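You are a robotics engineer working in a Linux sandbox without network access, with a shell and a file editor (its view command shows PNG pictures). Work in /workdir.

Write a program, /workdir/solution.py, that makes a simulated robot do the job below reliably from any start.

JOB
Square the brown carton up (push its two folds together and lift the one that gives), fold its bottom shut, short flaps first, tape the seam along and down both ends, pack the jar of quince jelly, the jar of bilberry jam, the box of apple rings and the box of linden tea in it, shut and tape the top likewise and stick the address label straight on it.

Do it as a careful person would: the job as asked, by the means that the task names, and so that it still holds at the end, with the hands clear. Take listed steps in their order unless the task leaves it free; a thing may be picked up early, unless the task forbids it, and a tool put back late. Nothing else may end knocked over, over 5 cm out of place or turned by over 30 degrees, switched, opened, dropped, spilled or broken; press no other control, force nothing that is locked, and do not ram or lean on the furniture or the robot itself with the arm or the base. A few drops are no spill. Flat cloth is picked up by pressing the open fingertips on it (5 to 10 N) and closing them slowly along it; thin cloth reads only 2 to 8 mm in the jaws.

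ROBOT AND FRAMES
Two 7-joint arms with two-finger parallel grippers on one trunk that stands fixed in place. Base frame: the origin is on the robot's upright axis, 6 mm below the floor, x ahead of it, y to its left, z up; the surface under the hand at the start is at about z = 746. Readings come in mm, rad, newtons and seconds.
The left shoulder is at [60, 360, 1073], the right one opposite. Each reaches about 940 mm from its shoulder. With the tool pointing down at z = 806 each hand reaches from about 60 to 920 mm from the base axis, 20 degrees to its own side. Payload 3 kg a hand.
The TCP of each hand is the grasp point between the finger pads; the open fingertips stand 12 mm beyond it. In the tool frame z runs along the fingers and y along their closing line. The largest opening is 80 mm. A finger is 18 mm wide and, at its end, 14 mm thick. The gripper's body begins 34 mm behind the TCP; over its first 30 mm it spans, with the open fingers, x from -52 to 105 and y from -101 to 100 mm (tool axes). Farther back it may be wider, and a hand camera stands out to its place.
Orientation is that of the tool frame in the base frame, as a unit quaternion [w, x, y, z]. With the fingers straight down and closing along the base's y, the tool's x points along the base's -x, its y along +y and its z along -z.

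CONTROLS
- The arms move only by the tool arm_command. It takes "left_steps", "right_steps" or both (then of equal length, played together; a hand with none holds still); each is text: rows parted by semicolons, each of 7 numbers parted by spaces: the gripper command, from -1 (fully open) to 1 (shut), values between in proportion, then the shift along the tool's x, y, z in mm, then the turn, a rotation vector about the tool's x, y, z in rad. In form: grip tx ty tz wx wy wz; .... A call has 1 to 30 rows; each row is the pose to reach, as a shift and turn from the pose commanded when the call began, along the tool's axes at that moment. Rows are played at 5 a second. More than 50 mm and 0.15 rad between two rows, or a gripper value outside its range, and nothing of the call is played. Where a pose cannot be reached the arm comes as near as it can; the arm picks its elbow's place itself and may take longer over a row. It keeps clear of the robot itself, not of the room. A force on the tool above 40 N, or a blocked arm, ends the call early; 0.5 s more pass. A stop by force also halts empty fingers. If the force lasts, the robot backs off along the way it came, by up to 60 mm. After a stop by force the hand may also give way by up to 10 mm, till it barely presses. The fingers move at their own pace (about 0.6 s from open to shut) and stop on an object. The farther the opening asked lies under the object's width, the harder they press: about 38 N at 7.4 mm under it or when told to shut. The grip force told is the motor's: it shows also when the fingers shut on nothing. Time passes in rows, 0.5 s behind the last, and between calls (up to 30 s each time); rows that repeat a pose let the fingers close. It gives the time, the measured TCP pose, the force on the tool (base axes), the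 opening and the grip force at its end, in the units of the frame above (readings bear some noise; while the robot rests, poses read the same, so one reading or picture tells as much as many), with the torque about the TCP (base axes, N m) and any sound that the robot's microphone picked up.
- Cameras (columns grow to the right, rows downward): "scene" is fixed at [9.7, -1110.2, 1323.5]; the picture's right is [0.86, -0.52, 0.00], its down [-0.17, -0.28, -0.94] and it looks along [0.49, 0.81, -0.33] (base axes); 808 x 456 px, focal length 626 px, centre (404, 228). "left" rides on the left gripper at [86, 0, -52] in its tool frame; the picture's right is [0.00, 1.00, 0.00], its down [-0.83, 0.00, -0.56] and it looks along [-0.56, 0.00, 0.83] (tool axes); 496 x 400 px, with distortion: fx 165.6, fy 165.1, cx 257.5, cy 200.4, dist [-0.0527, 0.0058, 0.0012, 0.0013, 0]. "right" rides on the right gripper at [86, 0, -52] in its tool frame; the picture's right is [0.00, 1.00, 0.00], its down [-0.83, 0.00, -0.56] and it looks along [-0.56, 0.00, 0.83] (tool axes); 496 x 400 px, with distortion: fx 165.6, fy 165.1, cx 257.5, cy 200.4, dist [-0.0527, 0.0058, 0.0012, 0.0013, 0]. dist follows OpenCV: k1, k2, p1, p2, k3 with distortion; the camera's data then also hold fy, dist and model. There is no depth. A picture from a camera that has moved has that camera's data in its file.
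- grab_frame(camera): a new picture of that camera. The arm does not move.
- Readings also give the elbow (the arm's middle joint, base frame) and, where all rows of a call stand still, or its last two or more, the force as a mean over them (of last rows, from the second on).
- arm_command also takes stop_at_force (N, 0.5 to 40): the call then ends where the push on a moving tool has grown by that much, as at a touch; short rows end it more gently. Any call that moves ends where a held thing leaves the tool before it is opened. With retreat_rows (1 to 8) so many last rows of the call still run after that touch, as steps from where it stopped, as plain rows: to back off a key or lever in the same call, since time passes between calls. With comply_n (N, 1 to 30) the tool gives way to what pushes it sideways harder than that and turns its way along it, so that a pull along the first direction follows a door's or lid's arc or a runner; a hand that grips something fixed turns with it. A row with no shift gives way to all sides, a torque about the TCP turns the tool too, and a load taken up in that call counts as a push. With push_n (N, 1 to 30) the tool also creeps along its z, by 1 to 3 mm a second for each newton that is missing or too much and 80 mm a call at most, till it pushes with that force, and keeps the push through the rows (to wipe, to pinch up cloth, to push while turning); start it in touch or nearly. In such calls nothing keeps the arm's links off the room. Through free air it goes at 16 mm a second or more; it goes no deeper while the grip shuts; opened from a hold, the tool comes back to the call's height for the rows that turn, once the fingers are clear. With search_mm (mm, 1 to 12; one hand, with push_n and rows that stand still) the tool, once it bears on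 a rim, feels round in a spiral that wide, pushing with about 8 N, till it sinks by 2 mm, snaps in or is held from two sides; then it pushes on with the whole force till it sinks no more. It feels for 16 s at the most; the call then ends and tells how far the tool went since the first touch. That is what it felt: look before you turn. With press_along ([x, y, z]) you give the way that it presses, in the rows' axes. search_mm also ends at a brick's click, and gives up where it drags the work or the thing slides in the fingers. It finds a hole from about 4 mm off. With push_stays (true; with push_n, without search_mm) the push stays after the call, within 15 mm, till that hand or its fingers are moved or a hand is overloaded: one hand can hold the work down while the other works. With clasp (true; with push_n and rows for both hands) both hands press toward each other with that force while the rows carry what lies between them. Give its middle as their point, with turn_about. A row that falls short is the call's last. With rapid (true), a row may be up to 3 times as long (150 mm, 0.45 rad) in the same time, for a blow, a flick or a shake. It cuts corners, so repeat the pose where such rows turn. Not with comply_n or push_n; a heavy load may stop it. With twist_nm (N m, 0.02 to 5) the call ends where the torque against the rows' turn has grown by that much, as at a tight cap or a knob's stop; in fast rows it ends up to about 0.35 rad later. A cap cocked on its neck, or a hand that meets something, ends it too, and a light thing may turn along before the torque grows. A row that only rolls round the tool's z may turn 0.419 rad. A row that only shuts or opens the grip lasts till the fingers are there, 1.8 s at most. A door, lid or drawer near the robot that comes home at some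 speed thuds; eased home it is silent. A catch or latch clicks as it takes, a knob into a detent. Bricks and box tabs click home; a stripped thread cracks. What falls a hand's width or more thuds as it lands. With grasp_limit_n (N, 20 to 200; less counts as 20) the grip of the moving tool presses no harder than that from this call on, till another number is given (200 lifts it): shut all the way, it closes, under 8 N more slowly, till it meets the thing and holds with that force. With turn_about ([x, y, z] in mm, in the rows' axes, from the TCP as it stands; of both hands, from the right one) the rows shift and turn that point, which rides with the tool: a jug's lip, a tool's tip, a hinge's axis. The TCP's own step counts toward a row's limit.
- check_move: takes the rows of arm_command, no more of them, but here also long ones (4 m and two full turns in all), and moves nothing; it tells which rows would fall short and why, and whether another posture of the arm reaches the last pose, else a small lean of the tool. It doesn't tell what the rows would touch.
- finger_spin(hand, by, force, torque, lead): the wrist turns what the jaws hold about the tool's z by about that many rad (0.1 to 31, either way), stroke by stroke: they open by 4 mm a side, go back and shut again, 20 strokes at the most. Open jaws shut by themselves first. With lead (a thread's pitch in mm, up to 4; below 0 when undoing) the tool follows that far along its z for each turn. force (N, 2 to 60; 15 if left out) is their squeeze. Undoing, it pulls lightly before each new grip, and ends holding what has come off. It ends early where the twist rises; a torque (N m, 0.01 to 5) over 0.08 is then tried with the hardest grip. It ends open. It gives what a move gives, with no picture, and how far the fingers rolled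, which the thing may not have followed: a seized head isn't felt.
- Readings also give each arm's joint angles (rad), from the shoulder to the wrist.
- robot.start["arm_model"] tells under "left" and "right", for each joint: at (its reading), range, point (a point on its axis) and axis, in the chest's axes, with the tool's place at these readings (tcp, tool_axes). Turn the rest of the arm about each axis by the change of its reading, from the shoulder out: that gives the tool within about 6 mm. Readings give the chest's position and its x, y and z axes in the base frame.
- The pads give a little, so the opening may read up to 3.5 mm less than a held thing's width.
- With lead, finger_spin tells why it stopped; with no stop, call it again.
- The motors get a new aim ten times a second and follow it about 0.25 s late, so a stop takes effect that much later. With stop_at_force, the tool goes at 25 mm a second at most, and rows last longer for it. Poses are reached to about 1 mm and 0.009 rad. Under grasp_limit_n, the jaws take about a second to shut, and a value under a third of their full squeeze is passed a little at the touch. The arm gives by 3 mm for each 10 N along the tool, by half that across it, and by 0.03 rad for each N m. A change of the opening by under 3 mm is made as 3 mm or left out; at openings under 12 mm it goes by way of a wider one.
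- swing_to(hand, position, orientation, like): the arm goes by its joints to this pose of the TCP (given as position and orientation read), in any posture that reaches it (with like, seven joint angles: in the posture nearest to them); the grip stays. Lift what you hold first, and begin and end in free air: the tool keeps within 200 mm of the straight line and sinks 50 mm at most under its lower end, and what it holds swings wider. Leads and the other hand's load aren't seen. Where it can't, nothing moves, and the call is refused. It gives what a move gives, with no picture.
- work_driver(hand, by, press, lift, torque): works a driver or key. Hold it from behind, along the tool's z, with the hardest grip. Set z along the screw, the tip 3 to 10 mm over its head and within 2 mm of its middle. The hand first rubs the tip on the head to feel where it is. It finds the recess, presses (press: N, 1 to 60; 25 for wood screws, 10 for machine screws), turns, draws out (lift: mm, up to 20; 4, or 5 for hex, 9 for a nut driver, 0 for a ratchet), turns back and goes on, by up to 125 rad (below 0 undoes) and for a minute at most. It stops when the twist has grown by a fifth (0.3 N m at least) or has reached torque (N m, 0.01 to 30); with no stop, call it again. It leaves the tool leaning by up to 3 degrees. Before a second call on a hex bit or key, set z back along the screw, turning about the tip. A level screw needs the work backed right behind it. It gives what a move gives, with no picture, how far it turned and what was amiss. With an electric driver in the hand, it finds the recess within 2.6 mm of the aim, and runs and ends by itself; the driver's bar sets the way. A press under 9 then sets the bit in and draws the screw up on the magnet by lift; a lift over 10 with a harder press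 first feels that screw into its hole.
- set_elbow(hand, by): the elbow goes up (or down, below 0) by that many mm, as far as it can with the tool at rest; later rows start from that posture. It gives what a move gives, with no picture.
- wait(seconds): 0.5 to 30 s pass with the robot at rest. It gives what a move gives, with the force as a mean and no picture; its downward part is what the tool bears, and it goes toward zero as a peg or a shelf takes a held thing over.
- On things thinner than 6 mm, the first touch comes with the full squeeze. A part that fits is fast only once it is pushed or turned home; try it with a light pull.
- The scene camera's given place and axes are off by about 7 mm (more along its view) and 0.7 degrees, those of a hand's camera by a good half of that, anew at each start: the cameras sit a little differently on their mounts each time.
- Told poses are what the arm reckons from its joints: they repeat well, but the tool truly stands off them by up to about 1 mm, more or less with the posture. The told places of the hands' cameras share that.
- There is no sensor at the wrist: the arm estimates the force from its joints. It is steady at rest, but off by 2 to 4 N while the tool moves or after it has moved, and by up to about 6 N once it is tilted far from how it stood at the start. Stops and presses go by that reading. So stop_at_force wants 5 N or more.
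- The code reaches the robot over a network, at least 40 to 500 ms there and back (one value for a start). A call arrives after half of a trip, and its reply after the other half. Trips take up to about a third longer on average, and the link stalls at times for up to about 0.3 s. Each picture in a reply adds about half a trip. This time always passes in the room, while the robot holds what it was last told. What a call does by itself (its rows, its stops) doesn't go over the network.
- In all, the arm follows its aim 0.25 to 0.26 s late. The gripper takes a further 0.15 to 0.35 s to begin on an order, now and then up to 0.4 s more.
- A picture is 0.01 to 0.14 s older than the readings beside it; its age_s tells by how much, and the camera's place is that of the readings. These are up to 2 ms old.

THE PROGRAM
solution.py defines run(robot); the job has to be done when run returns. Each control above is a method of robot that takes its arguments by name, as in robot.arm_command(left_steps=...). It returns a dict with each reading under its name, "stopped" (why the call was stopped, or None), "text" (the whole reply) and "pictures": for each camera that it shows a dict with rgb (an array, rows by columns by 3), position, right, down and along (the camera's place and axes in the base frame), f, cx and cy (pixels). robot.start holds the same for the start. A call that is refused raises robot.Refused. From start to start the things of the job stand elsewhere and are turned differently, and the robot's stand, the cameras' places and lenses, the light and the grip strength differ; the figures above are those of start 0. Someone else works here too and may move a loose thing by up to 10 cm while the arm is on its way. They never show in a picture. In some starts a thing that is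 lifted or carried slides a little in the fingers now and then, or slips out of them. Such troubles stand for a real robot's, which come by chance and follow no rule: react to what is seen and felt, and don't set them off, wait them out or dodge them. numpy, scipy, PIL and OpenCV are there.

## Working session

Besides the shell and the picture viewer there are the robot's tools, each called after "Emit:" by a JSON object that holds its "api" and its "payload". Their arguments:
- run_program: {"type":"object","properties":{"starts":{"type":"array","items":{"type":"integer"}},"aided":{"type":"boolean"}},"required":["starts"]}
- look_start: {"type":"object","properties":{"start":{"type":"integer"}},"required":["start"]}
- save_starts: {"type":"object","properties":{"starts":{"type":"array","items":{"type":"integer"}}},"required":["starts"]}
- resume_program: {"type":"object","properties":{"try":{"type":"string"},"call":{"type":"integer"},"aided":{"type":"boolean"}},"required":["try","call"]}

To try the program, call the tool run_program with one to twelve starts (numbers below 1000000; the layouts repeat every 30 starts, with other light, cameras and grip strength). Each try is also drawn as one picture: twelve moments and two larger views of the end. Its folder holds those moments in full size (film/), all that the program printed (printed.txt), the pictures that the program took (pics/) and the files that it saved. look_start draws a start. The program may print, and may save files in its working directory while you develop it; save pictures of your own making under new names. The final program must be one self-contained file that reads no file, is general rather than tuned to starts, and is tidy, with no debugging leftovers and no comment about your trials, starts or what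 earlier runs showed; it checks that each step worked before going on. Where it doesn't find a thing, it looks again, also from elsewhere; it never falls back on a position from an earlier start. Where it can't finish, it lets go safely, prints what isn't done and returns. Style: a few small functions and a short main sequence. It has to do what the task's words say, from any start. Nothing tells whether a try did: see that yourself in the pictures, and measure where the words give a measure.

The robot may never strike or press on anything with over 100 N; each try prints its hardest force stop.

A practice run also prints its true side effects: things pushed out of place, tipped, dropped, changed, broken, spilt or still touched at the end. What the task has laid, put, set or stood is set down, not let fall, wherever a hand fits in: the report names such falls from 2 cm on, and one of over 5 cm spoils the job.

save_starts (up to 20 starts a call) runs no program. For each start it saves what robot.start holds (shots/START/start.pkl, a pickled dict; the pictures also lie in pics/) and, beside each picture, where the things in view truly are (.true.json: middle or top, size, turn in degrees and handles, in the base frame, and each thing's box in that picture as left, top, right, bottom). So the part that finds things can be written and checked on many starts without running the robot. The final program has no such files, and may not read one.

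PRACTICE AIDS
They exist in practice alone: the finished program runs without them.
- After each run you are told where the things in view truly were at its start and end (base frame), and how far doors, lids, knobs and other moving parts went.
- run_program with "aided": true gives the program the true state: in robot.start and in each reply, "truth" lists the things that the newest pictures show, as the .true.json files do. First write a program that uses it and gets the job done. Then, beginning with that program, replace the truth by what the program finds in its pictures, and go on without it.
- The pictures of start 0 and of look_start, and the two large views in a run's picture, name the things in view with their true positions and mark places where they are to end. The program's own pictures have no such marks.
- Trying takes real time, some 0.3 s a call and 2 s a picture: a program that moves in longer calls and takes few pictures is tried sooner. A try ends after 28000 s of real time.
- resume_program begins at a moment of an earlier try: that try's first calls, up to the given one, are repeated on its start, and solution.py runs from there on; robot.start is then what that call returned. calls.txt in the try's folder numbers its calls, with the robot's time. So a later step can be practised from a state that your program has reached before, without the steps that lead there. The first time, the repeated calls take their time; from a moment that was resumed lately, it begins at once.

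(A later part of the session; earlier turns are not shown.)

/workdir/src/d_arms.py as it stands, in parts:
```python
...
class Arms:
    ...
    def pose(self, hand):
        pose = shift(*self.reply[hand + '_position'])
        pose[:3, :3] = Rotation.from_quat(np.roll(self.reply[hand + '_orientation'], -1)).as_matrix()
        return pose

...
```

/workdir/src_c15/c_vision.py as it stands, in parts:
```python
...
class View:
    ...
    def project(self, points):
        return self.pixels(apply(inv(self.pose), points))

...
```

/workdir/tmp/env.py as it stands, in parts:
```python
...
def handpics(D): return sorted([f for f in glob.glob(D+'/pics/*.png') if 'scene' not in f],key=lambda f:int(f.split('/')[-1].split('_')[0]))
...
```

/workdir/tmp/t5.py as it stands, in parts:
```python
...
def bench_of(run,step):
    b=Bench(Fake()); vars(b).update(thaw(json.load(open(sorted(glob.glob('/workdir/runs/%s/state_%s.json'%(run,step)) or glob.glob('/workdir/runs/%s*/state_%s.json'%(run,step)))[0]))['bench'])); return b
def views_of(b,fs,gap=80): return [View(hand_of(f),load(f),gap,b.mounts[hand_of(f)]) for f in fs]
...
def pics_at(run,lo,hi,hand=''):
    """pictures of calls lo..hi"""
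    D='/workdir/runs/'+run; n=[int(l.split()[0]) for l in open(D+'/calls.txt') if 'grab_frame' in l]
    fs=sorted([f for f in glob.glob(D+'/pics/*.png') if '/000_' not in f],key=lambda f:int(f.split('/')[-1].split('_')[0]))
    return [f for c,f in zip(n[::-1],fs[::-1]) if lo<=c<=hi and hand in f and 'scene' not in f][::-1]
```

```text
truly, at the start (base frame, mm): jar of quince jelly middle [555.0, 483.0, 762.0], turned -58.0 degrees; brown carton inside top [464.0, 176.0, 819.0], turned -113.0 degrees; jar of bilberry jam middle [623.0, -196.0, 762.0], turned 139.0 degrees; box of apple rings middle [490.0, -212.0, 751.0], turned -133.0 degrees; box of linden tea middle [509.0, 382.0, 749.0], turned -77.0 degrees; address label middle [686.0, 355.0, 806.0], turned -83.0 degrees; brown carton back top flap middle [524.0, -35.0, 742.0], turned to 0.0 degrees (shut 90.0, open 0.0); brown carton back wall middle [438.0, 2.0, 742.0], turned to 178.0 degrees (shut 90.0, open 0.0); brown carton right top flap middle [507.0, -66.0, 735.0], turned to -0.0 degrees (shut 90.0, open 0.0); brown carton right wall middle [424.0, -31.0, 735.0], turned to 2.0 degrees (shut 90.0, open 0.0); brown carton back bottom flap middle [351.0, 39.0, 742.0], turned to 0.0 degrees (shut 90.0, open 0.0); brown carton right bottom flap middle [341.0, 5.0, 735.0], turned to -0.0 degrees (shut 90.0, open 0.0); brown carton front top flap middle [591.0, 121.0, 732.0], turned to 0.0 degrees (shut 90.0, open 0.0); brown carton left top flap middle [601.0, 155.0, 739.0], turned to 0.0 degrees (shut 90.0, open 0.0); brown carton left wall middle [518.0, 190.0, 739.0], turned to 2.0 degrees (shut 90.0, open 0.0); brown carton left bottom flap middle [436.0, 226.0, 739.0], turned to 0.0 degrees (shut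 90.0, open 0.0)
truly, at the end (base frame, mm): brown carton middle [505.0, 88.0, 783.0], turned 1.0 degrees; address label middle [508.0, 42.0, 836.0], turned -89.0 degrees; brown carton front top flap middle [506.0, 45.0, 834.0], turned to 90.1 degrees (shut 90.0, open 0.0); brown carton back top flap middle [514.0, -42.0, 834.0], turned to 90.1 degrees (shut 90.0, open 0.0); blue tape gun middle [563.0, -385.0, 760.0], turned -17.0 degrees; brown carton back wall middle [514.0, -85.0, 783.0], turned to 92.3 degrees (shut 90.0, open 0.0); brown carton left top flap middle [431.0, 2.0, 830.0], turned to 89.8 degrees (shut 90.0, open 0.0); brown carton right top flap middle [588.0, 1.0, 830.0], turned to 89.8 degrees (shut 90.0, open 0.0); label feeder middle [712.0, 359.0, 768.0], turned -83.0 degrees; brown carton left wall middle [388.0, -1.0, 783.0], turned to 87.7 degrees (shut 90.0, open 0.0); brown carton back bottom flap middle [514.0, -42.0, 732.0], turned to 90.0 degrees (shut 90.0, open 0.0); brown carton right wall middle [631.0, 4.0, 783.0], turned to 87.7 degrees (shut 90.0, open 0.0)
truly, parts that move: brown carton back top flap turns from 90 (shut) to 0 (open) degrees: 0 at the start, -0.4 to 90.3 on the way, 90.1 at the end; brown carton back wall turns from 90 (shut) to 0 (open) degrees: 178 at the start, 84.5 to 178 on the way, 92.3 at the end; brown carton right top flap turns from 90 (shut) to 0 (open) degrees: -0 at the start, -0 to 93.2 on the way, 89.8 at the end; brown carton right wall turns from 90 (shut) to 0 (open) degrees: 2 at the start, 2 to 95.5 on the way, 87.7 at the end; brown carton back bottom flap turns from 90 (shut) to 0 (open) degrees: 0 at the start, -1.5 to 90.3 on the way, 90 at the end; brown carton right bottom flap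 turns from 90 (shut) to 0 (open) degrees: -0 at the start, -0 to 91.2 on the way, 89.7 at the end; brown carton front top flap turns from 90 (shut) to 0 (open) degrees: 0 at the start, 0 to 90.3 on the way, 90.1 at the end; brown carton left top flap turns from 90 (shut) to 0 (open) degrees: 0 at the start, 0 to 92.5 on the way, 89.8 at the end

start 62408: the program ran to its end; ended at 1314 s after 698 calls; force stops 0; side effects: none; picture: runs/114_start62408/film.png
truly, at the start (base frame, mm): jar of quince jelly middle [574.0, 196.0, 771.0], turned 34.0 degrees; brown carton inside top [497.0, 32.0, 829.0], turned -109.0 degrees; jar of bilberry jam middle [449.0, -302.0, 771.0], turned -48.0 degrees; box of apple rings middle [363.0, -278.0, 760.0], turned -13.0 degrees; box of linden tea middle [517.0, 363.0, 758.0], turned -33.0 degrees; address label middle [703.0, 247.0, 815.0], turned -115.0 degrees; brown carton back top flap middle [573.0, -173.0, 752.0], turned to 0.0 degrees (shut 90.0, open 0.0); brown carton right top flap middle [558.0, -205.0, 745.0], turned to -0.0 degrees (shut 90.0, open 0.0); brown carton back wall middle [484.0, -143.0, 752.0], turned to 178.0 degrees (shut 90.0, open 0.0); brown carton right wall middle [473.0, -176.0, 745.0], turned to 2.0 degrees (shut 90.0, open 0.0); brown carton left bottom flap middle [466.0, 80.0, 749.0], turned to 0.0 degrees (shut 90.0, open 0.0); brown carton left wall middle [551.0, 51.0, 749.0], turned to 2.0 degrees (shut 90.0, open 0.0); label feeder middle [727.0, 236.0, 778.0], turned -115.0 degrees; leaflet middle [886.0, -115.0, 873.0], turned -92.0 degrees; brown carton front top flap middle [628.0, -12.0, 742.0], turned to 0.0 degrees (shut 90.0, open 0.0); brown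 carton front bottom flap middle [451.0, 48.0, 742.0], turned to 0.0 degrees (shut 90.0, open 0.0)
truly, at the end (base frame, mm): brown carton middle [499.0, 88.0, 793.0], turned 0.0 degrees; address label middle [714.0, 177.0, 741.0], turned 177.0 degrees; brown carton front top flap middle [499.0, 45.0, 843.0], turned to 90.0 degrees (shut 90.0, open 0.0); brown carton back top flap middle [507.0, -42.0, 843.0], turned to 90.0 degrees (shut 90.0, open 0.0); brown carton back wall middle [507.0, -85.0, 793.0], turned to 92.3 degrees (shut 90.0, open 0.0); brown carton left top flap middle [424.0, 3.0, 840.0], turned to 89.7 degrees (shut 90.0, open 0.0); blue tape gun middle [535.0, -506.0, 769.0], turned 0.0 degrees; brown carton right top flap middle [582.0, 1.0, 840.0], turned to 89.7 degrees (shut 90.0, open 0.0); label feeder middle [722.0, 315.0, 778.0], turned -152.0 degrees; brown carton left wall middle [381.0, 1.0, 793.0], turned to 87.7 degrees (shut 90.0, open 0.0); brown carton back bottom flap middle [507.0, -42.0, 742.0], turned to 90.0 degrees (shut 90.0, open 0.0); brown carton right wall middle [625.0, 3.0, 793.0], turned to 87.7 degrees (shut 90.0, open 0.0)
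truly, parts that move: brown carton back top flap turns from 90 (shut) to 0 (open) degrees: 0 at the start, 0 to 90.3 on the way, 90 at the end; brown carton right top flap turns from 90 (shut) to 0 (open) degrees: -0 at the start, -0 to 93.5 on the way, 89.7 at the end; brown carton back wall turns from 90 (shut) to 0 (open) degrees: 178 at the start, 85.3 to 178 on the way, 92.3 at the end; brown carton right wall turns from 90 (shut) to 0 (open) degrees: 2 at the start, 2 to 94.7 on the way, 87.7 at the end; brown carton left bottom flap turns from 90 (shut) to 0 (open) degrees: 0 at the start, 0 to 90 on the way, 89.7 at the end; brown carton left wall turns from 90 (shut) to 0 (open) degrees: 2 at the start, 2 to 94.7 on the way, 87.7 at the end; brown carton front top flap turns from 90 (shut) to 0 (open) degrees: 0 at the start, -0.1 to 90.3 on the way, 90 at the end; brown carton front bottom flap turns from 90 (shut) to 0 (open) degrees: 0 at the start, -1.9 to 90.3 on the way, 90 at the end
FAILED stick_label

start 73599: the program ran to its end; ended at 1337 s after 638 calls; force stops 0; side effects: none; picture: runs/114_start73599/film.png
truly, at the start (base frame, mm): brown carton middle [529.0, 36.0, 748.0], turned -102.0 degrees; jar of quince jelly middle [477.0, 304.0, 778.0], turned -99.0 degrees; brown carton inside top [485.0, 45.0, 835.0], turned -102.0 degrees; jar of bilberry jam middle [577.0, -345.0, 778.0], turned 135.0 degrees; box of apple rings middle [382.0, -324.0, 767.0], turned -116.0 degrees; box of linden tea middle [406.0, 286.0, 765.0], turned 172.0 degrees; address label middle [713.0, 178.0, 822.0], turned -92.0 degrees; brown carton right top flap middle [575.0, -183.0, 751.0], turned to -0.0 degrees (shut 90.0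, open 0.0); brown carton back top flap middle [586.0, -150.0, 758.0], turned to 0.0 degrees (shut 90.0, open 0.0); leaflet middle [834.0, -161.0, 879.0], turned -110.0 degrees; brown carton right wall middle [487.0, -165.0, 751.0], turned to 2.0 degrees (shut 90.0, open 0.0); brown carton back wall middle [494.0, -131.0, 758.0], turned to 178.0 degrees (shut 90.0, open 0.0); label feeder middle [739.0, 177.0, 784.0], turned -92.0 degrees; brown carton left wall middle [536.0, 70.0, 755.0], turned to 2.0 degrees (shut 90.0, open 0.0); brown carton left bottom flap middle [448.0, 88.0, 755.0], turned to 0.0 degrees (shut 90.0, open 0.0); brown carton right bottom flap middle [399.0, -147.0, 751.0], turned to -0.0 degrees (shut 90.0, open 0.0)
truly, at the end (base frame, mm): brown carton middle [505.0, 89.0, 799.0], turned 0.0 degrees; address label middle [510.0, 44.0, 852.0], turned -90.0 degrees; brown carton front top flap middle [505.0, 46.0, 850.0], turned to 90.0 degrees (shut 90.0, open 0.0); brown carton back top flap middle [512.0, -41.0, 850.0], turned to 89.9 degrees (shut 90.0, open 0.0); brown carton back wall middle [512.0, -84.0, 799.0], turned to 92.3 degrees (shut 90.0, open 0.0); blue tape gun middle [499.0, -492.0, 776.0], turned 1.0 degrees; brown carton left top flap middle [430.0, 4.0, 846.0], turned to 89.7 degrees (shut 90.0, open 0.0); brown carton right top flap middle [587.0, 1.0, 846.0], turned to 89.7 degrees (shut 90.0, open 0.0); brown carton left wall middle [387.0, 2.0, 799.0], turned to 87.7 degrees (shut 90.0, open 0.0); brown carton back bottom flap middle [512.0, -41.0, 748.0], turned to 90.0 degrees (shut 90.0, open 0.0); label feeder middle [739.0, 177.0, 784.0], turned -92.0 degrees
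truly, parts that move: brown carton right top flap turns from 90 (shut) to 0 (open) degrees: -0 at the start, -0 to 93.8 on the way, 89.7 at the end; brown carton back top flap turns from 90 (shut) to 0 (open) degrees: 0 at the start, -0.3 to 90.3 on the way, 89.9 at the end; brown carton right wall turns from 90 (shut) to 0 (open) degrees: 2 at the start, 2 to 94.8 on the way, 87.7 at the end; brown carton back wall turns from 90 (shut) to 0 (open) degrees: 178 at the start, 85.2 to 178 on the way, 92.3 at the end; brown carton left wall turns from 90 (shut) to 0 (open) degrees: 2 at the start, 2 to 94.8 on the way, 87.7 at the end; brown carton left bottom flap turns from 90 (shut) to 0 (open) degrees: 0 at the start, 0 to 90 on the way, 89.7 at the end; brown carton right bottom flap turns from 90 (shut) to 0 (open) degrees: -0 at the start, -0 to 91.1 on the way, 89.7 at the end; brown carton left top flap turns from 90 (shut) to 0 (open) degrees: 0 at the start, 0 to 93 on the way, 89.7 at the end

start 84790: the program ran to its end; ended at 1407 s after 660 calls; force stops 0; side effects: none; picture: runs/114_start84790/film.png
truly, at the start (base frame, mm): brown carton middle [577.0, -30.0, 733.0], turned -107.0 degrees; jar of quince jelly middle [412.0, 57.0, 762.0], turned -3.0 degrees; brown carton inside top [534.0, -18.0, 819.0], turned -107.0 degrees; jar of bilberry jam middle [666.0, -414.0, 762.0], turned -117.0 degrees; box of apple rings middle [519.0, -350.0, 751.0], turned 74.0 degrees; box of linden tea middle [611.0, 250.0, 749.0], turned 147.0 degrees; address label middle [738.0, 176.0, 806.0], turned -117.0 degrees; brown carton back wall middle [528.0, -193.0, 743.0], turned to 178.0 degrees (shut 90.0, open 0.0); brown carton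 right wall middle [518.0, -227.0, 736.0], turned to 2.0 degrees (shut 90.0, open 0.0); brown carton back bottom flap middle [438.0, -166.0, 743.0], turned to 0.0 degrees (shut 90.0, open 0.0); brown carton right bottom flap middle [432.0, -201.0, 736.0], turned to -0.0 degrees (shut 90.0, open 0.0); brown carton back top flap middle [618.0, -220.0, 743.0], turned to 0.0 degrees (shut 90.0, open 0.0); brown carton right top flap middle [604.0, -253.0, 736.0], turned to -0.0 degrees (shut 90.0, open 0.0); label feeder middle [761.0, 165.0, 768.0], turned -117.0 degrees; brown carton front bottom flap middle [487.0, -3.0, 733.0], turned to 0.0 degrees (shut 90.0, open 0.0); brown carton left wall middle [587.0, 3.0, 740.0], turned to 2.0 degrees (shut 90.0, open 0.0)
truly, at the end (base frame, mm): brown carton middle [530.0, 89.0, 783.0], turned 0.0 degrees; address label middle [530.0, 44.0, 836.0], turned -88.0 degrees; brown carton front top flap middle [530.0, 46.0, 834.0], turned to 89.9 degrees (shut 90.0, open 0.0); brown carton back top flap middle [537.0, -41.0, 834.0], turned to 89.8 degrees (shut 90.0, open 0.0); brown carton back wall middle [537.0, -84.0, 783.0], turned to 92.3 degrees (shut 90.0, open 0.0); brown carton left top flap middle [454.0, 4.0, 830.0], turned to 89.7 degrees (shut 90.0, open 0.0); brown carton left wall middle [411.0, 2.0, 783.0], turned to 87.7 degrees (shut 90.0, open 0.0); brown carton back bottom flap middle [537.0, -41.0, 733.0], turned to 90.0 degrees (shut 90.0, open 0.0); label feeder middle [761.0, 165.0, 768.0], turned -117.0 degrees; blue tape gun middle [558.0, -585.0, 760.0], turned -11.0 degrees
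truly, parts that move: brown carton back wall turns from 90 (shut) to 0 (open) degrees: 178 at the start, 85 to 178 on the way, 92.3 at the end; brown carton right wall turns from 90 (shut) to 0 (open) degrees: 2 at the start, 2 to 95 on the way, 87.7 at the end; brown carton back bottom flap turns from 90 (shut) to 0 (open) degrees: 0 at the start, -1.5 to 90.3 on the way, 90 at the end; brown carton right bottom flap turns from 90 (shut) to 0 (open) degrees: -0 at the start, -0 to 91.7 on the way, 89.7 at the end; brown carton back top flap turns from 90 (shut) to 0 (open) degrees: 0 at the start, 0 to 90.3 on the way, 89.8 at the end; brown carton right top flap turns from 90 (shut) to 0 (open) degrees: -0 at the start, -0 to 92.9 on the way, 89.7 at the end; brown carton front bottom flap turns from 90 (shut) to 0 (open) degrees: 0 at the start, -2.1 to 90.3 on the way, 90 at the end; brown carton left wall turns from 90 (shut) to 0 (open) degrees: 2 at the start, 2 to 95 on the way, 87.7 at the end

start 95981: the program ran to its end; ended at 1467 s after 710 calls; force stops 1, the hardest at 40 N; side effects: none; picture: runs/114_start95981/film.png
truly, at the start (base frame, mm): brown carton middle [419.0, 82.0, 747.0], turned -72.0 degrees; jar of quince jelly middle [496.0, 444.0, 776.0], turned -140.0 degrees; brown carton inside top [377.0, 68.0, 834.0], turned -72.0 degrees; jar of bilberry jam middle [517.0, -237.0, 776.0], turned 124.0 degrees; box of apple rings middle [301.0, -245.0, 765.0], turned -163.0 degrees; box of linden tea middle [595.0, 205.0, 763.0], turned 125.0 degrees; address label middle [726.0, 256.0, 820.0], turned -112.0 degrees; brown carton left top flap middle [494.0, 144.0, 754.0], turned to 0.0 degrees (shut 90.0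, open 0.0); brown carton front top flap middle [508.0, 112.0, 747.0], turned to 0.0 degrees (shut 90.0, open 0.0); brown carton back bottom flap middle [383.0, -108.0, 757.0], turned to 0.0 degrees (shut 90.0, open 0.0); brown carton back wall middle [472.0, -79.0, 757.0], turned to 178.0 degrees (shut 90.0, open 0.0); brown carton left wall middle [408.0, 116.0, 754.0], turned to 2.0 degrees (shut 90.0, open 0.0); brown carton right bottom flap middle [398.0, -140.0, 750.0], turned to -0.0 degrees (shut 90.0, open 0.0); brown carton right wall middle [483.0, -112.0, 750.0], turned to 2.0 degrees (shut 90.0, open 0.0); label feeder middle [750.0, 246.0, 783.0], turned -112.0 degrees; brown carton back top flap middle [562.0, -50.0, 757.0], turned to 0.0 degrees (shut 90.0, open 0.0)
truly, at the end (base frame, mm): brown carton middle [469.0, 89.0, 797.0], turned 0.0 degrees; address label middle [473.0, 44.0, 850.0], turned -89.0 degrees; brown carton front top flap middle [469.0, 46.0, 848.0], turned to 90.1 degrees (shut 90.0, open 0.0); blue tape gun middle [536.0, -409.0, 774.0], turned -4.0 degrees; brown carton back top flap middle [475.0, -41.0, 848.0], turned to 90.1 degrees (shut 90.0, open 0.0); brown carton back wall middle [476.0, -85.0, 798.0], turned to 92.3 degrees (shut 90.0, open 0.0); brown carton left top flap middle [393.0, 4.0, 844.0], turned to 89.9 degrees (shut 90.0, open 0.0); brown carton right top flap middle [551.0, 1.0, 844.0], turned to 89.9 degrees (shut 90.0, open 0.0); label feeder middle [750.0, 247.0, 783.0], turned -112.0 degrees; leaflet middle [740.0, -95.0, 878.0], turned -93.0 degrees; brown carton left wall middle [350.0, 2.0, 798.0], turned to 87.7 degrees (shut 90.0, open 0.0)
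truly, parts that move: brown carton left top flap turns from 90 (shut) to 0 (open) degrees: 0 at the start, 0 to 92.1 on the way, 89.9 at the end; brown carton front top flap turns from 90 (shut) to 0 (open) degrees: 0 at the start, -0.3 to 90.3 on the way, 90.1 at the end; brown carton back bottom flap turns from 90 (shut) to 0 (open) degrees: 0 at the start, -1.5 to 90.3 on the way, 90 at the end; brown carton back wall turns from 90 (shut) to 0 (open) degrees: 178 at the start, 84.9 to 178 on the way, 92.3 at the end; brown carton left wall turns from 90 (shut) to 0 (open) degrees: 2 at the start, 2 to 95.1 on the way, 87.7 at the end; brown carton right bottom flap turns from 90 (shut) to 0 (open) degrees: -0 at the start, -0 to 93.4 on the way, 89.7 at the end; brown carton right wall turns from 90 (shut) to 0 (open) degrees: 2 at the start, 2 to 95.1 on the way, 87.7 at the end; brown carton back top flap turns from 90 (shut) to 0 (open) degrees: 0 at the start, -0.8 to 90.3 on the way, 90.1 at the end

start 107172: the program ran to its end; ended at 1490 s after 761 calls; force stops 0; side effects: none; picture: runs/114_start107172/film.png
truly, at the start (base frame, mm): brown carton middle [484.0, 17.0, 745.0], turned -80.0 degrees; jar of quince jelly middle [456.0, 239.0, 774.0], turned -153.0 degrees; brown carton inside top [440.0, 9.0, 832.0], turned -80.0 degrees; jar of bilberry jam middle [343.0, -158.0, 774.0], turned 171.0 degrees; box of apple rings middle [577.0, -316.0, 763.0], turned 58.0 degrees; box of linden tea middle [507.0, 331.0, 761.0], turned -79.0 degrees; address label middle [676.0, 232.0, 819.0], turned -80.0 degrees; label feeder middle [702.0, 237.0, 781.0], turned -80.0 degrees; leaflet middle [839.0, -259.0, 876.0],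 turned -81.0 degrees; brown carton back top flap middle [605.0, -135.0, 755.0], turned to 0.0 degrees (shut 90.0, open 0.0); brown carton left top flap middle [566.0, 67.0, 752.0], turned to 0.0 degrees (shut 90.0, open 0.0); brown carton back wall middle [513.0, -151.0, 755.0], turned to 178.0 degrees (shut 90.0, open 0.0); brown carton left wall middle [478.0, 51.0, 752.0], turned to 2.0 degrees (shut 90.0, open 0.0); brown carton right wall middle [519.0, -186.0, 748.0], turned to 2.0 degrees (shut 90.0, open 0.0); brown carton front top flap middle [576.0, 33.0, 745.0], turned to 0.0 degrees (shut 90.0, open 0.0); brown carton left bottom flap middle [389.0, 36.0, 752.0], turned to 0.0 degrees (shut 90.0, open 0.0)
truly, at the end (base frame, mm): brown carton middle [488.0, 79.0, 796.0], turned 0.0 degrees; address label middle [489.0, 33.0, 848.0], turned -90.0 degrees; brown carton back top flap middle [496.0, -51.0, 847.0], turned to 89.9 degrees (shut 90.0, open 0.0); brown carton back wall middle [496.0, -94.0, 796.0], turned to 92.3 degrees (shut 90.0, open 0.0); brown carton front top flap middle [488.0, 36.0, 846.0], turned to 90.0 degrees (shut 90.0, open 0.0); brown carton left top flap middle [413.0, -7.0, 843.0], turned to 89.7 degrees (shut 90.0, open 0.0); brown carton right top flap middle [571.0, -8.0, 843.0], turned to 89.7 degrees (shut 90.0, open 0.0); blue tape gun middle [477.0, -521.0, 772.0], turned 5.0 degrees; label feeder middle [701.0, 237.0, 781.0], turned -80.0 degrees; brown carton back bottom flap middle [496.0, -51.0, 745.0], turned to 90.0 degrees (shut 90.0, open 0.0); brown carton left wall middle [370.0, -9.0, 796.0], turned to 87.7 degrees (shut 90.0, open 0.0); leaflet middle [839.0, -259.0, 876.0], turned -81.0 degrees
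truly, parts that move: brown carton back top flap turns from 90 (shut) to 0 (open) degrees: 0 at the start, -0.1 to 90.3 on the way, 89.9 at the end; brown carton left top flap turns from 90 (shut) to 0 (open) degrees: 0 at the start, 0 to 91.3 on the way, 89.7 at the end; brown carton back wall turns from 90 (shut) to 0 (open) degrees: 178 at the start, 85 to 178 on the way, 92.3 at the end; brown carton left wall turns from 90 (shut) to 0 (open) degrees: 2 at the start, 2 to 95 on the way, 87.7 at the end; brown carton right wall turns from 90 (shut) to 0 (open) degrees: 2 at the start, 2 to 95 on the way, 87.7 at the end; brown carton front top flap turns from 90 (shut) to 0 (open) degrees: 0 at the start, 0 to 90.3 on the way, 90 at the end; brown carton left bottom flap turns from 90 (shut) to 0 (open) degrees: 0 at the start, 0 to 90 on the way, 89.7 at the end; brown carton back bottom flap turns from 90 (shut) to 0 (open) degrees: 0 at the start, -1.5 to 90.3 on the way, 90 at the end

start 118363: the program ran to its end; ended at 1288 s after 631 calls; force stops 0; side effects: none; picture: runs/114_start118363/film.png
truly, at the start (base frame, mm): brown carton middle [606.0, -83.0, 750.0], turned -110.0 degrees; jar of quince jelly middle [479.0, 197.0, 780.0], turned -160.0 degrees; brown carton inside top [564.0, -68.0, 837.0], turned -110.0 degrees; jar of bilberry jam middle [368.0, -206.0, 780.0], turned 82.0 degrees; box of apple rings middle [437.0, -399.0, 769.0], turned 92.0 degrees; box of linden tea middle [599.0, 168.0, 767.0], turned 153.0 degrees; address label middle [742.0, 166.0, 824.0], turned -72.0 degrees; brown carton back top flap middle [635.0, -275.0, 760.0], turned to 0.0 degrees (shut 90.0, open 0.0); brown carton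 right top flap middle [620.0, -307.0, 753.0], turned to -0.0 degrees (shut 90.0, open 0.0); brown carton back wall middle [547.0, -243.0, 760.0], turned to 178.0 degrees (shut 90.0, open 0.0); label feeder middle [767.0, 174.0, 786.0], turned -72.0 degrees; leaflet middle [840.0, -210.0, 881.0], turned -112.0 degrees; brown carton right bottom flap middle [451.0, -245.0, 753.0], turned to -0.0 degrees (shut 90.0, open 0.0); brown carton back bottom flap middle [459.0, -210.0, 760.0], turned to 0.0 degrees (shut 90.0, open 0.0); brown carton front top flap middle [694.0, -116.0, 750.0], turned to 0.0 degrees (shut 90.0, open 0.0); brown carton left bottom flap middle [534.0, -19.0, 757.0], turned to 0.0 degrees (shut 90.0, open 0.0)
truly, at the end (base frame, mm): brown carton middle [520.0, 88.0, 801.0], turned 0.0 degrees; address label middle [519.0, 44.0, 854.0], turned -90.0 degrees; brown carton front top flap middle [520.0, 45.0, 852.0], turned to 90.0 degrees (shut 90.0, open 0.0); brown carton back top flap middle [527.0, -42.0, 852.0], turned to 89.8 degrees (shut 90.0, open 0.0); brown carton back wall middle [527.0, -85.0, 801.0], turned to 92.3 degrees (shut 90.0, open 0.0); brown carton left top flap middle [445.0, 3.0, 848.0], turned to 89.7 degrees (shut 90.0, open 0.0); brown carton right top flap middle [602.0, 0.0, 848.0], turned to 89.7 degrees (shut 90.0, open 0.0); brown carton left wall middle [401.0, 1.0, 801.0], turned to 87.7 degrees (shut 90.0, open 0.0); brown carton back bottom flap middle [527.0, -42.0, 750.0], turned to 90.0 degrees (shut 90.0, open 0.0); blue tape gun middle [558.0, -576.0, 778.0], turned 6.0 degrees; label feeder middle [767.0, 174.0, 786.0], turned -72.0 degrees; leaflet middle [840.0, -210.0, 881.0], turned -112.0 degrees
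truly, parts that move: brown carton back top flap turns from 90 (shut) to 0 (open) degrees: 0 at the start, 0 to 90.3 on the way, 89.8 at the end; brown carton right top flap turns from 90 (shut) to 0 (open) degrees: -0 at the start, -0 to 93.7 on the way, 89.7 at the end; brown carton back wall turns from 90 (shut) to 0 (open) degrees: 178 at the start, 85.1 to 178 on the way, 92.3 at the end; brown carton right bottom flap turns from 90 (shut) to 0 (open) degrees: -0 at the start, -0 to 92.1 on the way, 89.7 at the end; brown carton back bottom flap turns from 90 (shut) to 0 (open) degrees: 0 at the start, -1.5 to 90.3 on the way, 90 at the end; brown carton front top flap turns from 90 (shut) to 0 (open) degrees: 0 at the start, -0.1 to 90.3 on the way, 90 at the end; brown carton left bottom flap turns from 90 (shut) to 0 (open) degrees: 0 at the start, 0 to 90 on the way, 89.7 at the end; brown carton left wall turns from 90 (shut) to 0 (open) degrees: 2 at the start, 2 to 94.9 on the way, 87.7 at the end

start 129554: the program ran to its end; ended at 1347 s after 655 calls; force stops 0; side effects: none; picture: runs/114_start129554/film.png
truly, at the start (base frame, mm): brown carton middle [433.0, 77.0, 744.0], turned -91.0 degrees; jar of quince jelly middle [694.0, 51.0, 773.0], turned -164.0 degrees; brown carton inside top [389.0, 78.0, 831.0], turned -91.0 degrees; jar of bilberry jam middle [546.0, -272.0, 773.0], turned 86.0 degrees; box of apple rings middle [349.0, -289.0, 762.0], turned 153.0 degrees; box of linden tea middle [582.0, 356.0, 760.0], turned 70.0 degrees; address label middle [747.0, 255.0, 818.0], turned -60.0 degrees; brown carton right top flap middle [519.0, -130.0, 747.0], turned to -0.0 degrees (shut 90.0, open 0.0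); label feeder middle [770.0, 268.0, 780.0], turned -60.0 degrees; brown carton back top flap middle [523.0, -95.0, 754.0], turned to 0.0 degrees (shut 90.0, open 0.0); leaflet middle [856.0, -85.0, 875.0], turned -97.0 degrees; brown carton right wall middle [429.0, -128.0, 747.0], turned to 2.0 degrees (shut 90.0, open 0.0); brown carton back wall middle [430.0, -93.0, 754.0], turned to 178.0 degrees (shut 90.0, open 0.0); brown carton left top flap middle [524.0, 110.0, 751.0], turned to 0.0 degrees (shut 90.0, open 0.0); blue tape gun middle [508.0, -455.0, 771.0], turned -15.0 degrees; brown carton front top flap middle [527.0, 75.0, 744.0], turned to 0.0 degrees (shut 90.0, open 0.0)
truly, at the end (base frame, mm): brown carton middle [509.0, 89.0, 795.0], turned 0.0 degrees; address label middle [513.0, 45.0, 847.0], turned -91.0 degrees; brown carton front top flap middle [509.0, 46.0, 845.0], turned to 90.0 degrees (shut 90.0, open 0.0); brown carton back top flap middle [514.0, -41.0, 846.0], turned to 89.9 degrees (shut 90.0, open 0.0); brown carton back wall middle [514.0, -84.0, 795.0], turned to 92.3 degrees (shut 90.0, open 0.0); blue tape gun middle [513.0, -456.0, 771.0], turned -14.0 degrees; brown carton left top flap middle [433.0, 4.0, 842.0], turned to 89.7 degrees (shut 90.0, open 0.0); brown carton right top flap middle [590.0, 0.0, 842.0], turned to 89.7 degrees (shut 90.0, open 0.0); brown carton left wall middle [390.0, 3.0, 795.0], turned to 87.7 degrees (shut 90.0, open 0.0); brown carton back bottom flap middle [514.0, -41.0, 744.0], turned to 90.0 degrees (shut 90.0, open 0.0); label feeder middle [769.0, 268.0, 780.0], turned -61.0 degrees
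truly, parts that move: brown carton right top flap turns from 90 (shut) to 0 (open) degrees: -0 at the start, -0 to 93.9 on the way, 89.7 at the end; brown carton back top flap turns from 90 (shut) to 0 (open) degrees: 0 at the start, 0 to 90.3 on the way, 89.9 at the end; brown carton right wall turns from 90 (shut) to 0 (open) degrees: 2 at the start, 2 to 94.5 on the way, 87.7 at the end; brown carton back wall turns from 90 (shut) to 0 (open) degrees: 178 at the start, 85.5 to 178 on the way, 92.3 at the end; brown carton left top flap turns from 90 (shut) to 0 (open) degrees: 0 at the start, 0 to 91.4 on the way, 89.7 at the end; brown carton front top flap turns from 90 (shut) to 0 (open) degrees: 0 at the start, 0 to 90.3 on the way, 90 at the end; brown carton left wall turns from 90 (shut) to 0 (open) degrees: 2 at the start, 2 to 94.5 on the way, 87.7 at the end; brown carton left bottom flap turns from 90 (shut) to 0 (open) degrees: 0 at the start, 0 to 90 on the way, 89.7 at the end

start 140745: the program ran to its end; ended at 1595 s after 691 calls; force stops 0; side effects: none; picture: runs/114_start140745/film.png
truly, at the start (base frame, mm): brown carton middle [612.0, 16.0, 741.0], turned -91.0 degrees; jar of quince jelly middle [807.0, 4.0, 770.0], turned 26.0 degrees; brown carton inside top [567.0, 17.0, 827.0], turned -91.0 degrees; jar of bilberry jam middle [778.0, -317.0, 770.0], turned 4.0 degrees; box of apple rings middle [537.0, -330.0, 759.0], turned 19.0 degrees; box of linden tea middle [574.0, 313.0, 757.0], turned 155.0 degrees; address label middle [746.0, 316.0, 814.0], turned -105.0 degrees; brown carton right bottom flap middle [518.0, -187.0, 744.0], turned to -0.0 degrees (shut 90.0, open 0.0); label feeder middle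 [771.0, 309.0, 776.0], turned -105.0 degrees; brown carton back bottom flap middle [515.0, -152.0, 750.0], turned to 0.0 degrees (shut 90.0, open 0.0); brown carton right wall middle [608.0, -189.0, 744.0], turned to 2.0 degrees (shut 90.0, open 0.0); brown carton back wall middle [608.0, -154.0, 750.0], turned to 178.0 degrees (shut 90.0, open 0.0); brown carton left wall middle [613.0, 51.0, 748.0], turned to 2.0 degrees (shut 90.0, open 0.0); brown carton right top flap middle [698.0, -191.0, 744.0], turned to -0.0 degrees (shut 90.0, open 0.0); brown carton left bottom flap middle [523.0, 53.0, 748.0], turned to 0.0 degrees (shut 90.0, open 0.0); brown carton back top flap middle [702.0, -156.0, 750.0], turned to 0.0 degrees (shut 90.0, open 0.0)
truly, at the end (base frame, mm): brown carton middle [571.0, 98.0, 791.0], turned -1.0 degrees; address label middle [570.0, 52.0, 844.0], turned -89.0 degrees; brown carton front top flap middle [570.0, 55.0, 842.0], turned to 90.0 degrees (shut 90.0, open 0.0); brown carton back top flap middle [576.0, -32.0, 842.0], turned to 89.9 degrees (shut 90.0, open 0.0); brown carton left top flap middle [494.0, 13.0, 838.0], turned to 89.7 degrees (shut 90.0, open 0.0); brown carton back wall middle [576.0, -76.0, 791.0], turned to 92.3 degrees (shut 90.0, open 0.0); brown carton left wall middle [451.0, 12.0, 791.0], turned to 87.7 degrees (shut 90.0, open 0.0); blue tape gun middle [679.0, -474.0, 768.0], turned 16.0 degrees; label feeder middle [771.0, 309.0, 776.0], turned -105.0 degrees; brown carton back bottom flap middle [576.0, -32.0, 741.0], turned to 90.0 degrees (shut 90.0, open 0.0)
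truly, parts that move: brown carton right bottom flap turns from 90 (shut) to 0 (open) degrees: -0 at the start, -0 to 93.6 on the way, 89.7 at the end; brown carton back bottom flap turns from 90 (shut) to 0 (open) degrees: 0 at the start, -1.5 to 90.2 on the way, 90 at the end; brown carton right wall turns from 90 (shut) to 0 (open) degrees: 2 at the start, 2 to 94.1 on the way, 87.7 at the end; brown carton back wall turns from 90 (shut) to 0 (open) degrees: 178 at the start, 85.9 to 178 on the way, 92.3 at the end; brown carton left wall turns from 90 (shut) to 0 (open) degrees: 2 at the start, 2 to 94.1 on the way, 87.7 at the end; brown carton right top flap turns from 90 (shut) to 0 (open) degrees: -0 at the start, -0 to 93.4 on the way, 89.7 at the end; brown carton left bottom flap turns from 90 (shut) to 0 (open) degrees: 0 at the start, 0 to 90 on the way, 89.7 at the end; brown carton back top flap turns from 90 (shut) to 0 (open) degrees: 0 at the start, 0 to 90.3 on the way, 89.9 at the end
```

```bash
cd /workdir; for r in runs/114_*; do echo "$r: $(grep -E 'CHECK (held|label)' $r/log.txt | head -2 | tr '\n' ' ') $(grep -cE 'left the tool' $r/log.txt) slips"; grep -E "FAIL|Failed|CRASH|passed its limit|blocked" $r/log.txt | cut -c1-200 | head -4; done
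```

```text
runs/114_start107172: CHECK held 0.9 (-0.3,1.1,7.7) CHECK label 0.76 (2.7,1.4,-1.1) true ['(0.0)', 0]  2 slips
runs/114_start118363: CHECK held 0.825 (-2.7,2.0,7.6) CHECK label 0.74 (3.5,2.5,-0.8) true ['(0.0)', 0]  0 slips
runs/114_start129554: CHECK held 0.8875 (-1.3,1.6,7.6) CHECK label 0.81 (-1.1,3.4,-0.5) true ['(-1.0)', 0]  1 slips
runs/114_start140745: CHECK held 0.9125 (-1.1,2.2,8.0) CHECK label 0.77 (2.1,0.7,1.3) true ['(1.0)', 0]  0 slips
runs/114_start149: CHECK held 0.775 (-2.6,0.5,7.6) CHECK label 0.96 (-1.3,2.7,0.1) true ['(1.0)', 0]  0 slips
runs/114_start151: CHECK held 0.7125 (0.3,1.0,8.1) CHECK label 0.98 (-5.5,2.5,0.7) true ['(1.0)', 0]  0 slips
runs/114_start40026: CHECK held 0.8125 (-2.7,2.0,7.4) CHECK label 0.72 (4.6,3.3,2.2) true ['(0.0)', 0]  0 slips
runs/114_start51217: CHECK held 0.8875 (-2.7,-1.2,7.9) CHECK label 0.98 (-5.7,0.5,-0.1) true ['(0.0)', 0]  0 slips
[98] 228s attempt>square_up:1189 L(511,224,744) e(0,0,0) F(-1,-0,0) g50 R(499,-230,744) e(0,0,0) F(0,0,-0) g50 ## stopped in row 11 (right hand): the force on the tool passed its limit at 40 N (the re
RETRY square_up: stopped in row 11 (right hand): the force on the tool passed its limit at 40 N (the readings are from after the stop); the commanded pose is now the measured o
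runs/114_start62408: CHECK held 0.0875 (-1.9,-18.1,13.0)  0 slips
FAILED stick_label gave up
runs/114_start73599: CHECK held 0.9 (-1.2,0.5,8.1) CHECK label 0.77 (-4.0,0.2,0.2) true ['(0.0)', 0]  0 slips
runs/114_start84790: CHECK held 0.75 (-3.0,1.7,7.3) CHECK label 0.90 (-9.1,0.4,1.4) true ['(2.0)', 0]  0 slips
runs/114_start95981: CHECK held 0.8625 (-1.6,2.6,7.7) CHECK label 0.73 (-0.9,1.2,-0.6) true ['(1.0)', 0]  2 slips
[506] 1051s carry><lambda>>lay_tape:1377 L(415,195,865) e(0,0,0) F(-1,-2,0) g80 ## stopped in row 7 (left hand): the force on the tool passed its limit at 40 N (the readings are from after the stop); 
```

```bash
cd /workdir && sed -n '/===== stick_label/,$p' runs/114_start62408/log.txt | grep -E "feeder|take_label|label\(|RETRY|CHECK|approach" | sed -E 's/l[tb]=.*yaw-?[0-9]+//; s/attempt>stick_label>//' | cut -c1-130 | head -22; grep -n "feeder" runs/114_start62408/log.txt | head -3 | cut -c1-260; echo; grep -B3 -A5 "^\[506\]" runs/114_start95981/log.txt | cut -c1-150; sed -n '/def approach/,/^    def [a-z_]*(/p;/def in_place/,/^    def [a-z_]*(/p' src/e_bench.py; sed -n '/^def lay_tape/,/^def /p' src/i_tape.py | tail -22
```

```text
[587] 1171s approach>travel:1230 L(502,202,996) e(-0,-0,0) F(-1,1,-1) g80 R(502,-197,996) e(-0,1,-0) F(-1,-0,-1) g80 
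[590] 1174s approach>travel:1498 L(685,256,939) e(-0,0,-1) F(-0,1,-0) g80 
   [591] in_place feeder True (.59,.59) (712.4,242.9,-25.7) true (711,245,832,-25,0)
[592] 1178s take_label:1504 L(702,333,827) e(-0,0,-1) F(-0,-2,-1) g40 
      pic 593  label(711,245,832,-115,0,815,849)
[594] 1181s take_label:1505 L(683,293,822) e(-0,-0,0) F(-1,0,-0) g40 
      pic 595  label(703,247,815,-115,0,815,816)
[596] 1187s stick_label>take_label>grip:1506 L(682,293,820) e(-1,-0,-1) F(-2,-1,-9) g13 
      pic 597  label(701,243,819,-115,3,816,822)
[598] 1192s take_label:1507 L(674,297,910) e(0,0,-2) F(-0,-2,-0) g0 
      pic 599  label(661,250,866,-164,45,822,910)
CHECK held 0.0875 (-1.9,-18.1,13.0)
RETRY stick_label: the label is not in the hand
[615] 1219s approach>travel:1230 L(502,202,996) e(-0,-0,0) F(-2,-0,-1) g80 R(502,-198,995) e(-0,0,-0) F(-2,-1,0) g80 
[618] 1223s approach>travel:1498 L(695,252,939) e(0,1,-1) F(0,2,-0) g80 
   [619] in_place feeder False (.11,.41) (712.4,242.9,-25.7) true (704,267,882,248,99)
   [645] in_place feeder False (.05,.34) (712.4,242.9,-25.7) true None
CHECK fallen feeder (0.34) (142,120,75) (712.4,242.9,-25.7) true ['(714,177,741,177,180)']
RETRY stick_label: the feeder is not to be seen
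[658] 1269s approach>travel:1230 L(502,201,996) e(0,-0,0) F(1,-1,0) g80 R(502,-199,996) e(-0,-0,0) F(-1,-2,1) g80 
[661] 1273s approach>travel:1498 L(694,252,940) e(-0,0,0) F(1,-0,-1) g80 
   [662] in_place feeder False (.06,.40) (712.4,242.9,-25.7) true (714,177,741,267,180)
2:top 739.6 [740.0] feeder(703.5,247.1,-25.2) tape gun(525.3,-504.9,1.2) leaflet(791.3,-115.0,-1.7) apple rings(362.0,-277.5,76.1) linden tea(516.6,362.9,57.6) quince jelly(573.6,195.9,-162.3) bilberry jam(448.9,-301.5,-169.3) carton(511.2,-62.5,-19.0)
365:   [591] in_place feeder True (.59,.59) (712.4,242.9,-25.7) true (711,245,832,-25,0)
386:   [619] in_place feeder False (.11,.41) (712.4,242.9,-25.7) true (704,267,882,248,99)

[502] 1034s lay_tape><genexpr>>run_gun:1362 R(620,192,964) e(1,0,0) F(6,2,-3) g22 ## heard: rip
[504] 1044s <lambda>>lay_tape>run_gun:1362 R(539,168,1032) e(2,-1,6) F(4,0,11) g22 ## heard: rip, rip
[505] 1049s carry><lambda>>lay_tape:1376 L(415,195,889) e(-0,0,1) F(-2,-2,0) g80 
[506] 1051s carry><lambda>>lay_tape:1377 L(415,195,865) e(0,0,0) F(-1,-2,0) g80 ## stopped in row 7 (left hand): the force on the tool passed its limi
   q [[1.236, -0.035, -0.883, 2.765, 1.662, 0.524, -2.498], [0.654, 0.485, -0.045, 1.772, 1.581, 1.176, 0.979]]
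[507] 1056s home>travel:1139 L(471,290,1075) e(1,0,-1) F(-1,-3,0) g80 R(470,-290,1074) e(-0,0,-2) F(-0,0,-2) g22 ## heard: snap
[510] 1062s set_down>travel:1048 R(500,-418,811) e(0,0,0) F(0,-1,0) g0 ## stopped in row 13 (right hand): the held thing left the tool; the commanded 
   q [[0.112, -0.401, 0.054, 2.475, 0.026, 1.073, 0.147], [-0.187, 0.279, 0.152, 2.688, 0.492, -0.098, -0.478]]
RETRY tape gun: stopped in row 13 (right hand): the held thing left the tool; the commanded pose is now the measured one
    def in_place(self, name, views, within=15):
        """Whether the views show a thing near where it was; if so, its pose and form are brought up to date."""
        def best_form(start):
            return max(((*fit(form, views, start), form) for form in self.forms(name)), key=lambda found: found[1])
        pose, quality, form = best_form(self.at[name])
        if quality < .7:
            elsewhere = best_form(self.search(name, self.shapes[name], views)[0])
            if elsewhere[1] > quality + .1 * (quality > .38):
                pose, quality, form = elsewhere
        off = apart(pose, self.at[name], 0)
        if quality < (.38 if off > 6 else .28) - .05 * (name == 'tape gun') or off > within:
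            return False
        self.at[name], self.shapes[name] = pose, form
        return True

    def unmoved(self, name, hands=SIDE):
    def approach(self, name, hover, height=330):
        """Bring hands to hover(), a dict of poses, and follow the thing if it has been moved meanwhile."""
        for _ in range(3):
            self.travel(hover(), height)
            if self.in_place(name, self.look(hover())):
                return self.at[name]
            self.find_lost(name)
        raise Failed(f'the {name} is not where it seems to be')


def find_table(bench, views):
    """The table's rough height is where the views agree on its colour."""
    plane = grid(range(100, 1300, 8), range(-900, 900, 8), (0,)).reshape(150, -1, 3)
    shares = {z: share(views, ('table',), plane + Z * z) for z in range(690, 800, 6)}
    bench.top = min(shares, key=lambda z: np.sum(shares[z] * (1 - shares[z])))
    patches = cv2.connectedComponents(np.uint8(shares[bench.top] > .7))[1]
    large = (np.bincount(patches.ravel()) > 800)[patches] & (patches > 0)
    corners = cv2.boxPoints(cv2.minAreaRect(plane[large][:, :2].astype(np.float32)))
    bench.table = Part((), np.array([(x, y, z) for x, y in corners for z in (-1e3, 1e3)]))


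def slots_on_left(flat, views):
    """Whether the dark slots between the flaps lie left of the flat carton's middle."""
    def brightness(side):
    arms.bear(['left'], 4.5)
    top = above(top, (arms.pose('left') - astride)[2, 3])
    run_gun(TO_FAR_END)
    caught = next((along for along in range(133, 116, -2) if 'rip' in run_gun([(along, -50, 100)], speed=15)), None)
    if not caught:
        raise Failed('the tape does not catch')
    run_gun([(caught - 6, -50, 100), (caught - 6, -10, 100), *ONTO_SEAM], speed=20)
    beside = top @ tips((0, 62, -7), aim('left', 40, 90), 9)
    arms.lead('left', above(astride, 40), shift(0, 150, 60) @ astride, above(beside, 30))
    arms.lead('left', beside, speed=25)
    arms.creep(['left'], -Z, 6, slack=0)
    run_gun(ALONG_SEAM, speed=30)
    run_gun(TO_NEAR_END, speed=25, spin=20)
    arms.creep(['right'], top[:3, 0], 2, slack=8)
    top = arms.aimed['right'] @ inv(gun_at(*ON_NEAR_END, grip))
    run_gun(CUT, speed=25, spin=15)
    run_gun(AWAY[:1], speed=100)
    arms.lead('left', above(beside, 35), top @ shift(0, 190, 130) @ aim('left', 0, 45), speed=120)
    run_gun(AWAY[1:])


def look_at_ends(bench):
```

```bash
cd /workdir/tmp && cat > t93.py <<'E'
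from t5 import *
run='114_start62408'; b=bench_of(run,'stick_label'); D='/workdir/runs/'+run
n=[int(l.split()[0]) for l in open(D+'/calls.txt') if 'grab_frame' in l]
fs=sorted([f for f in glob.glob(D+'/pics/*.png') if '/000_' not in f],key=lambda f:int(f.split('/')[-1].split('_')[0]))
ims=[];last=-99
for c,f in list(zip(n[::-1],fs[::-1]))[::-1]:
    if 'left' not in f or c>592 or c-last<9 and c<585: continue
    v=views_of(b,[f])[0]; p=np.array([690,250,815.]); u=v.project(p); d=norm(v.pose[:3,3]-p); r=int(165*85/d)
    if d<420 and r<u[0]<496-r and r<u[1]<300 and v.free[int(u[1]),int(u[0])]:
        im=cv2.resize(v.rgb[int(u[1])-r:int(u[1])+r,int(u[0])-r:int(u[0])+r,::-1],(130,130),interpolation=cv2.INTER_CUBIC); cv2.putText(im,str(c),(2,14),0,.5,(0,0,255),2); ims.append(im); last=c
while len(ims)%9: ims.append(ims[0]*0)
M=np.vstack([np.hstack(ims[i:i+9]) for i in range(0,len(ims),9)])
e=np.hstack([cv2.resize(cv2.imread(f)[150:330,160:350],None,fx=1.5,fy=1.5) for f in handpics('/workdir/runs/114_start95981')[-4:-2]])
cv2.imwrite('o.png',np.vstack([M,np.pad(e,((0,0),(0,M.shape[1]-e.shape[1]),(0,0)))]))
E
python3 t93.py; grep "=====" ../runs/114_start62408/log.txt | tr '\n' ' '; grep -n "'feeder'" ../src/*.py | cut -c1-220; grep -A2 "'feeder':" ../src/b_shapes.py
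```

```text
===== survey call 0 t 0.0 ===== make_room call 20 t 18.3 ===== square_up call 128 t 231.5 ===== stand_up call 166 t 312.4 ===== fold_bottom call 184 t 346.6 ===== tape_bottom call 222 t 421.4 ===== turn_over call 300 t 597.1 ===== pack call 339 t 667.8 ===== fold_top call 434 t 854.1 ===== tape_top call 488 t 955.3 ===== stick_label call 565 t 1132.0 ../src/b_shapes.py:52:    'feeder': [block((), 114, 76, 0, 75), Part(('black',), grid((-33, 85), (-60, 60), (0, 72))),
../src/b_shapes.py:72:GOODS, FIXED = BOXES + JARS, ('feeder', 'tape gun', 'leaflet')
../src/e_bench.py:15:        self.at, self.spots, self.hand_for = {}, {}, {'feeder': 'left', 'tape gun': 'right'}
../src/e_bench.py:65:            if name not in ('tape gun', 'feeder', *JARS):
../src/e_bench.py:177:    bench.top = np.median([bench.at[name][2, 3] for name in (*GOODS, 'feeder', 'tape gun')]) - .5
../src/k_label.py:7:    feeder = bench.approach('feeder', lambda: {'left': bench.at['feeder'] @ shift(-20, 0, 200) @ DOWN})
    'feeder': [block((), 114, 76, 0, 75), Part(('black',), grid((-33, 85), (-60, 60), (0, 72))),
               block(('white',), 114, 76, 74, 75)],
    'tape gun': [HANDLE, ROLL, HUB, NOSE],
```

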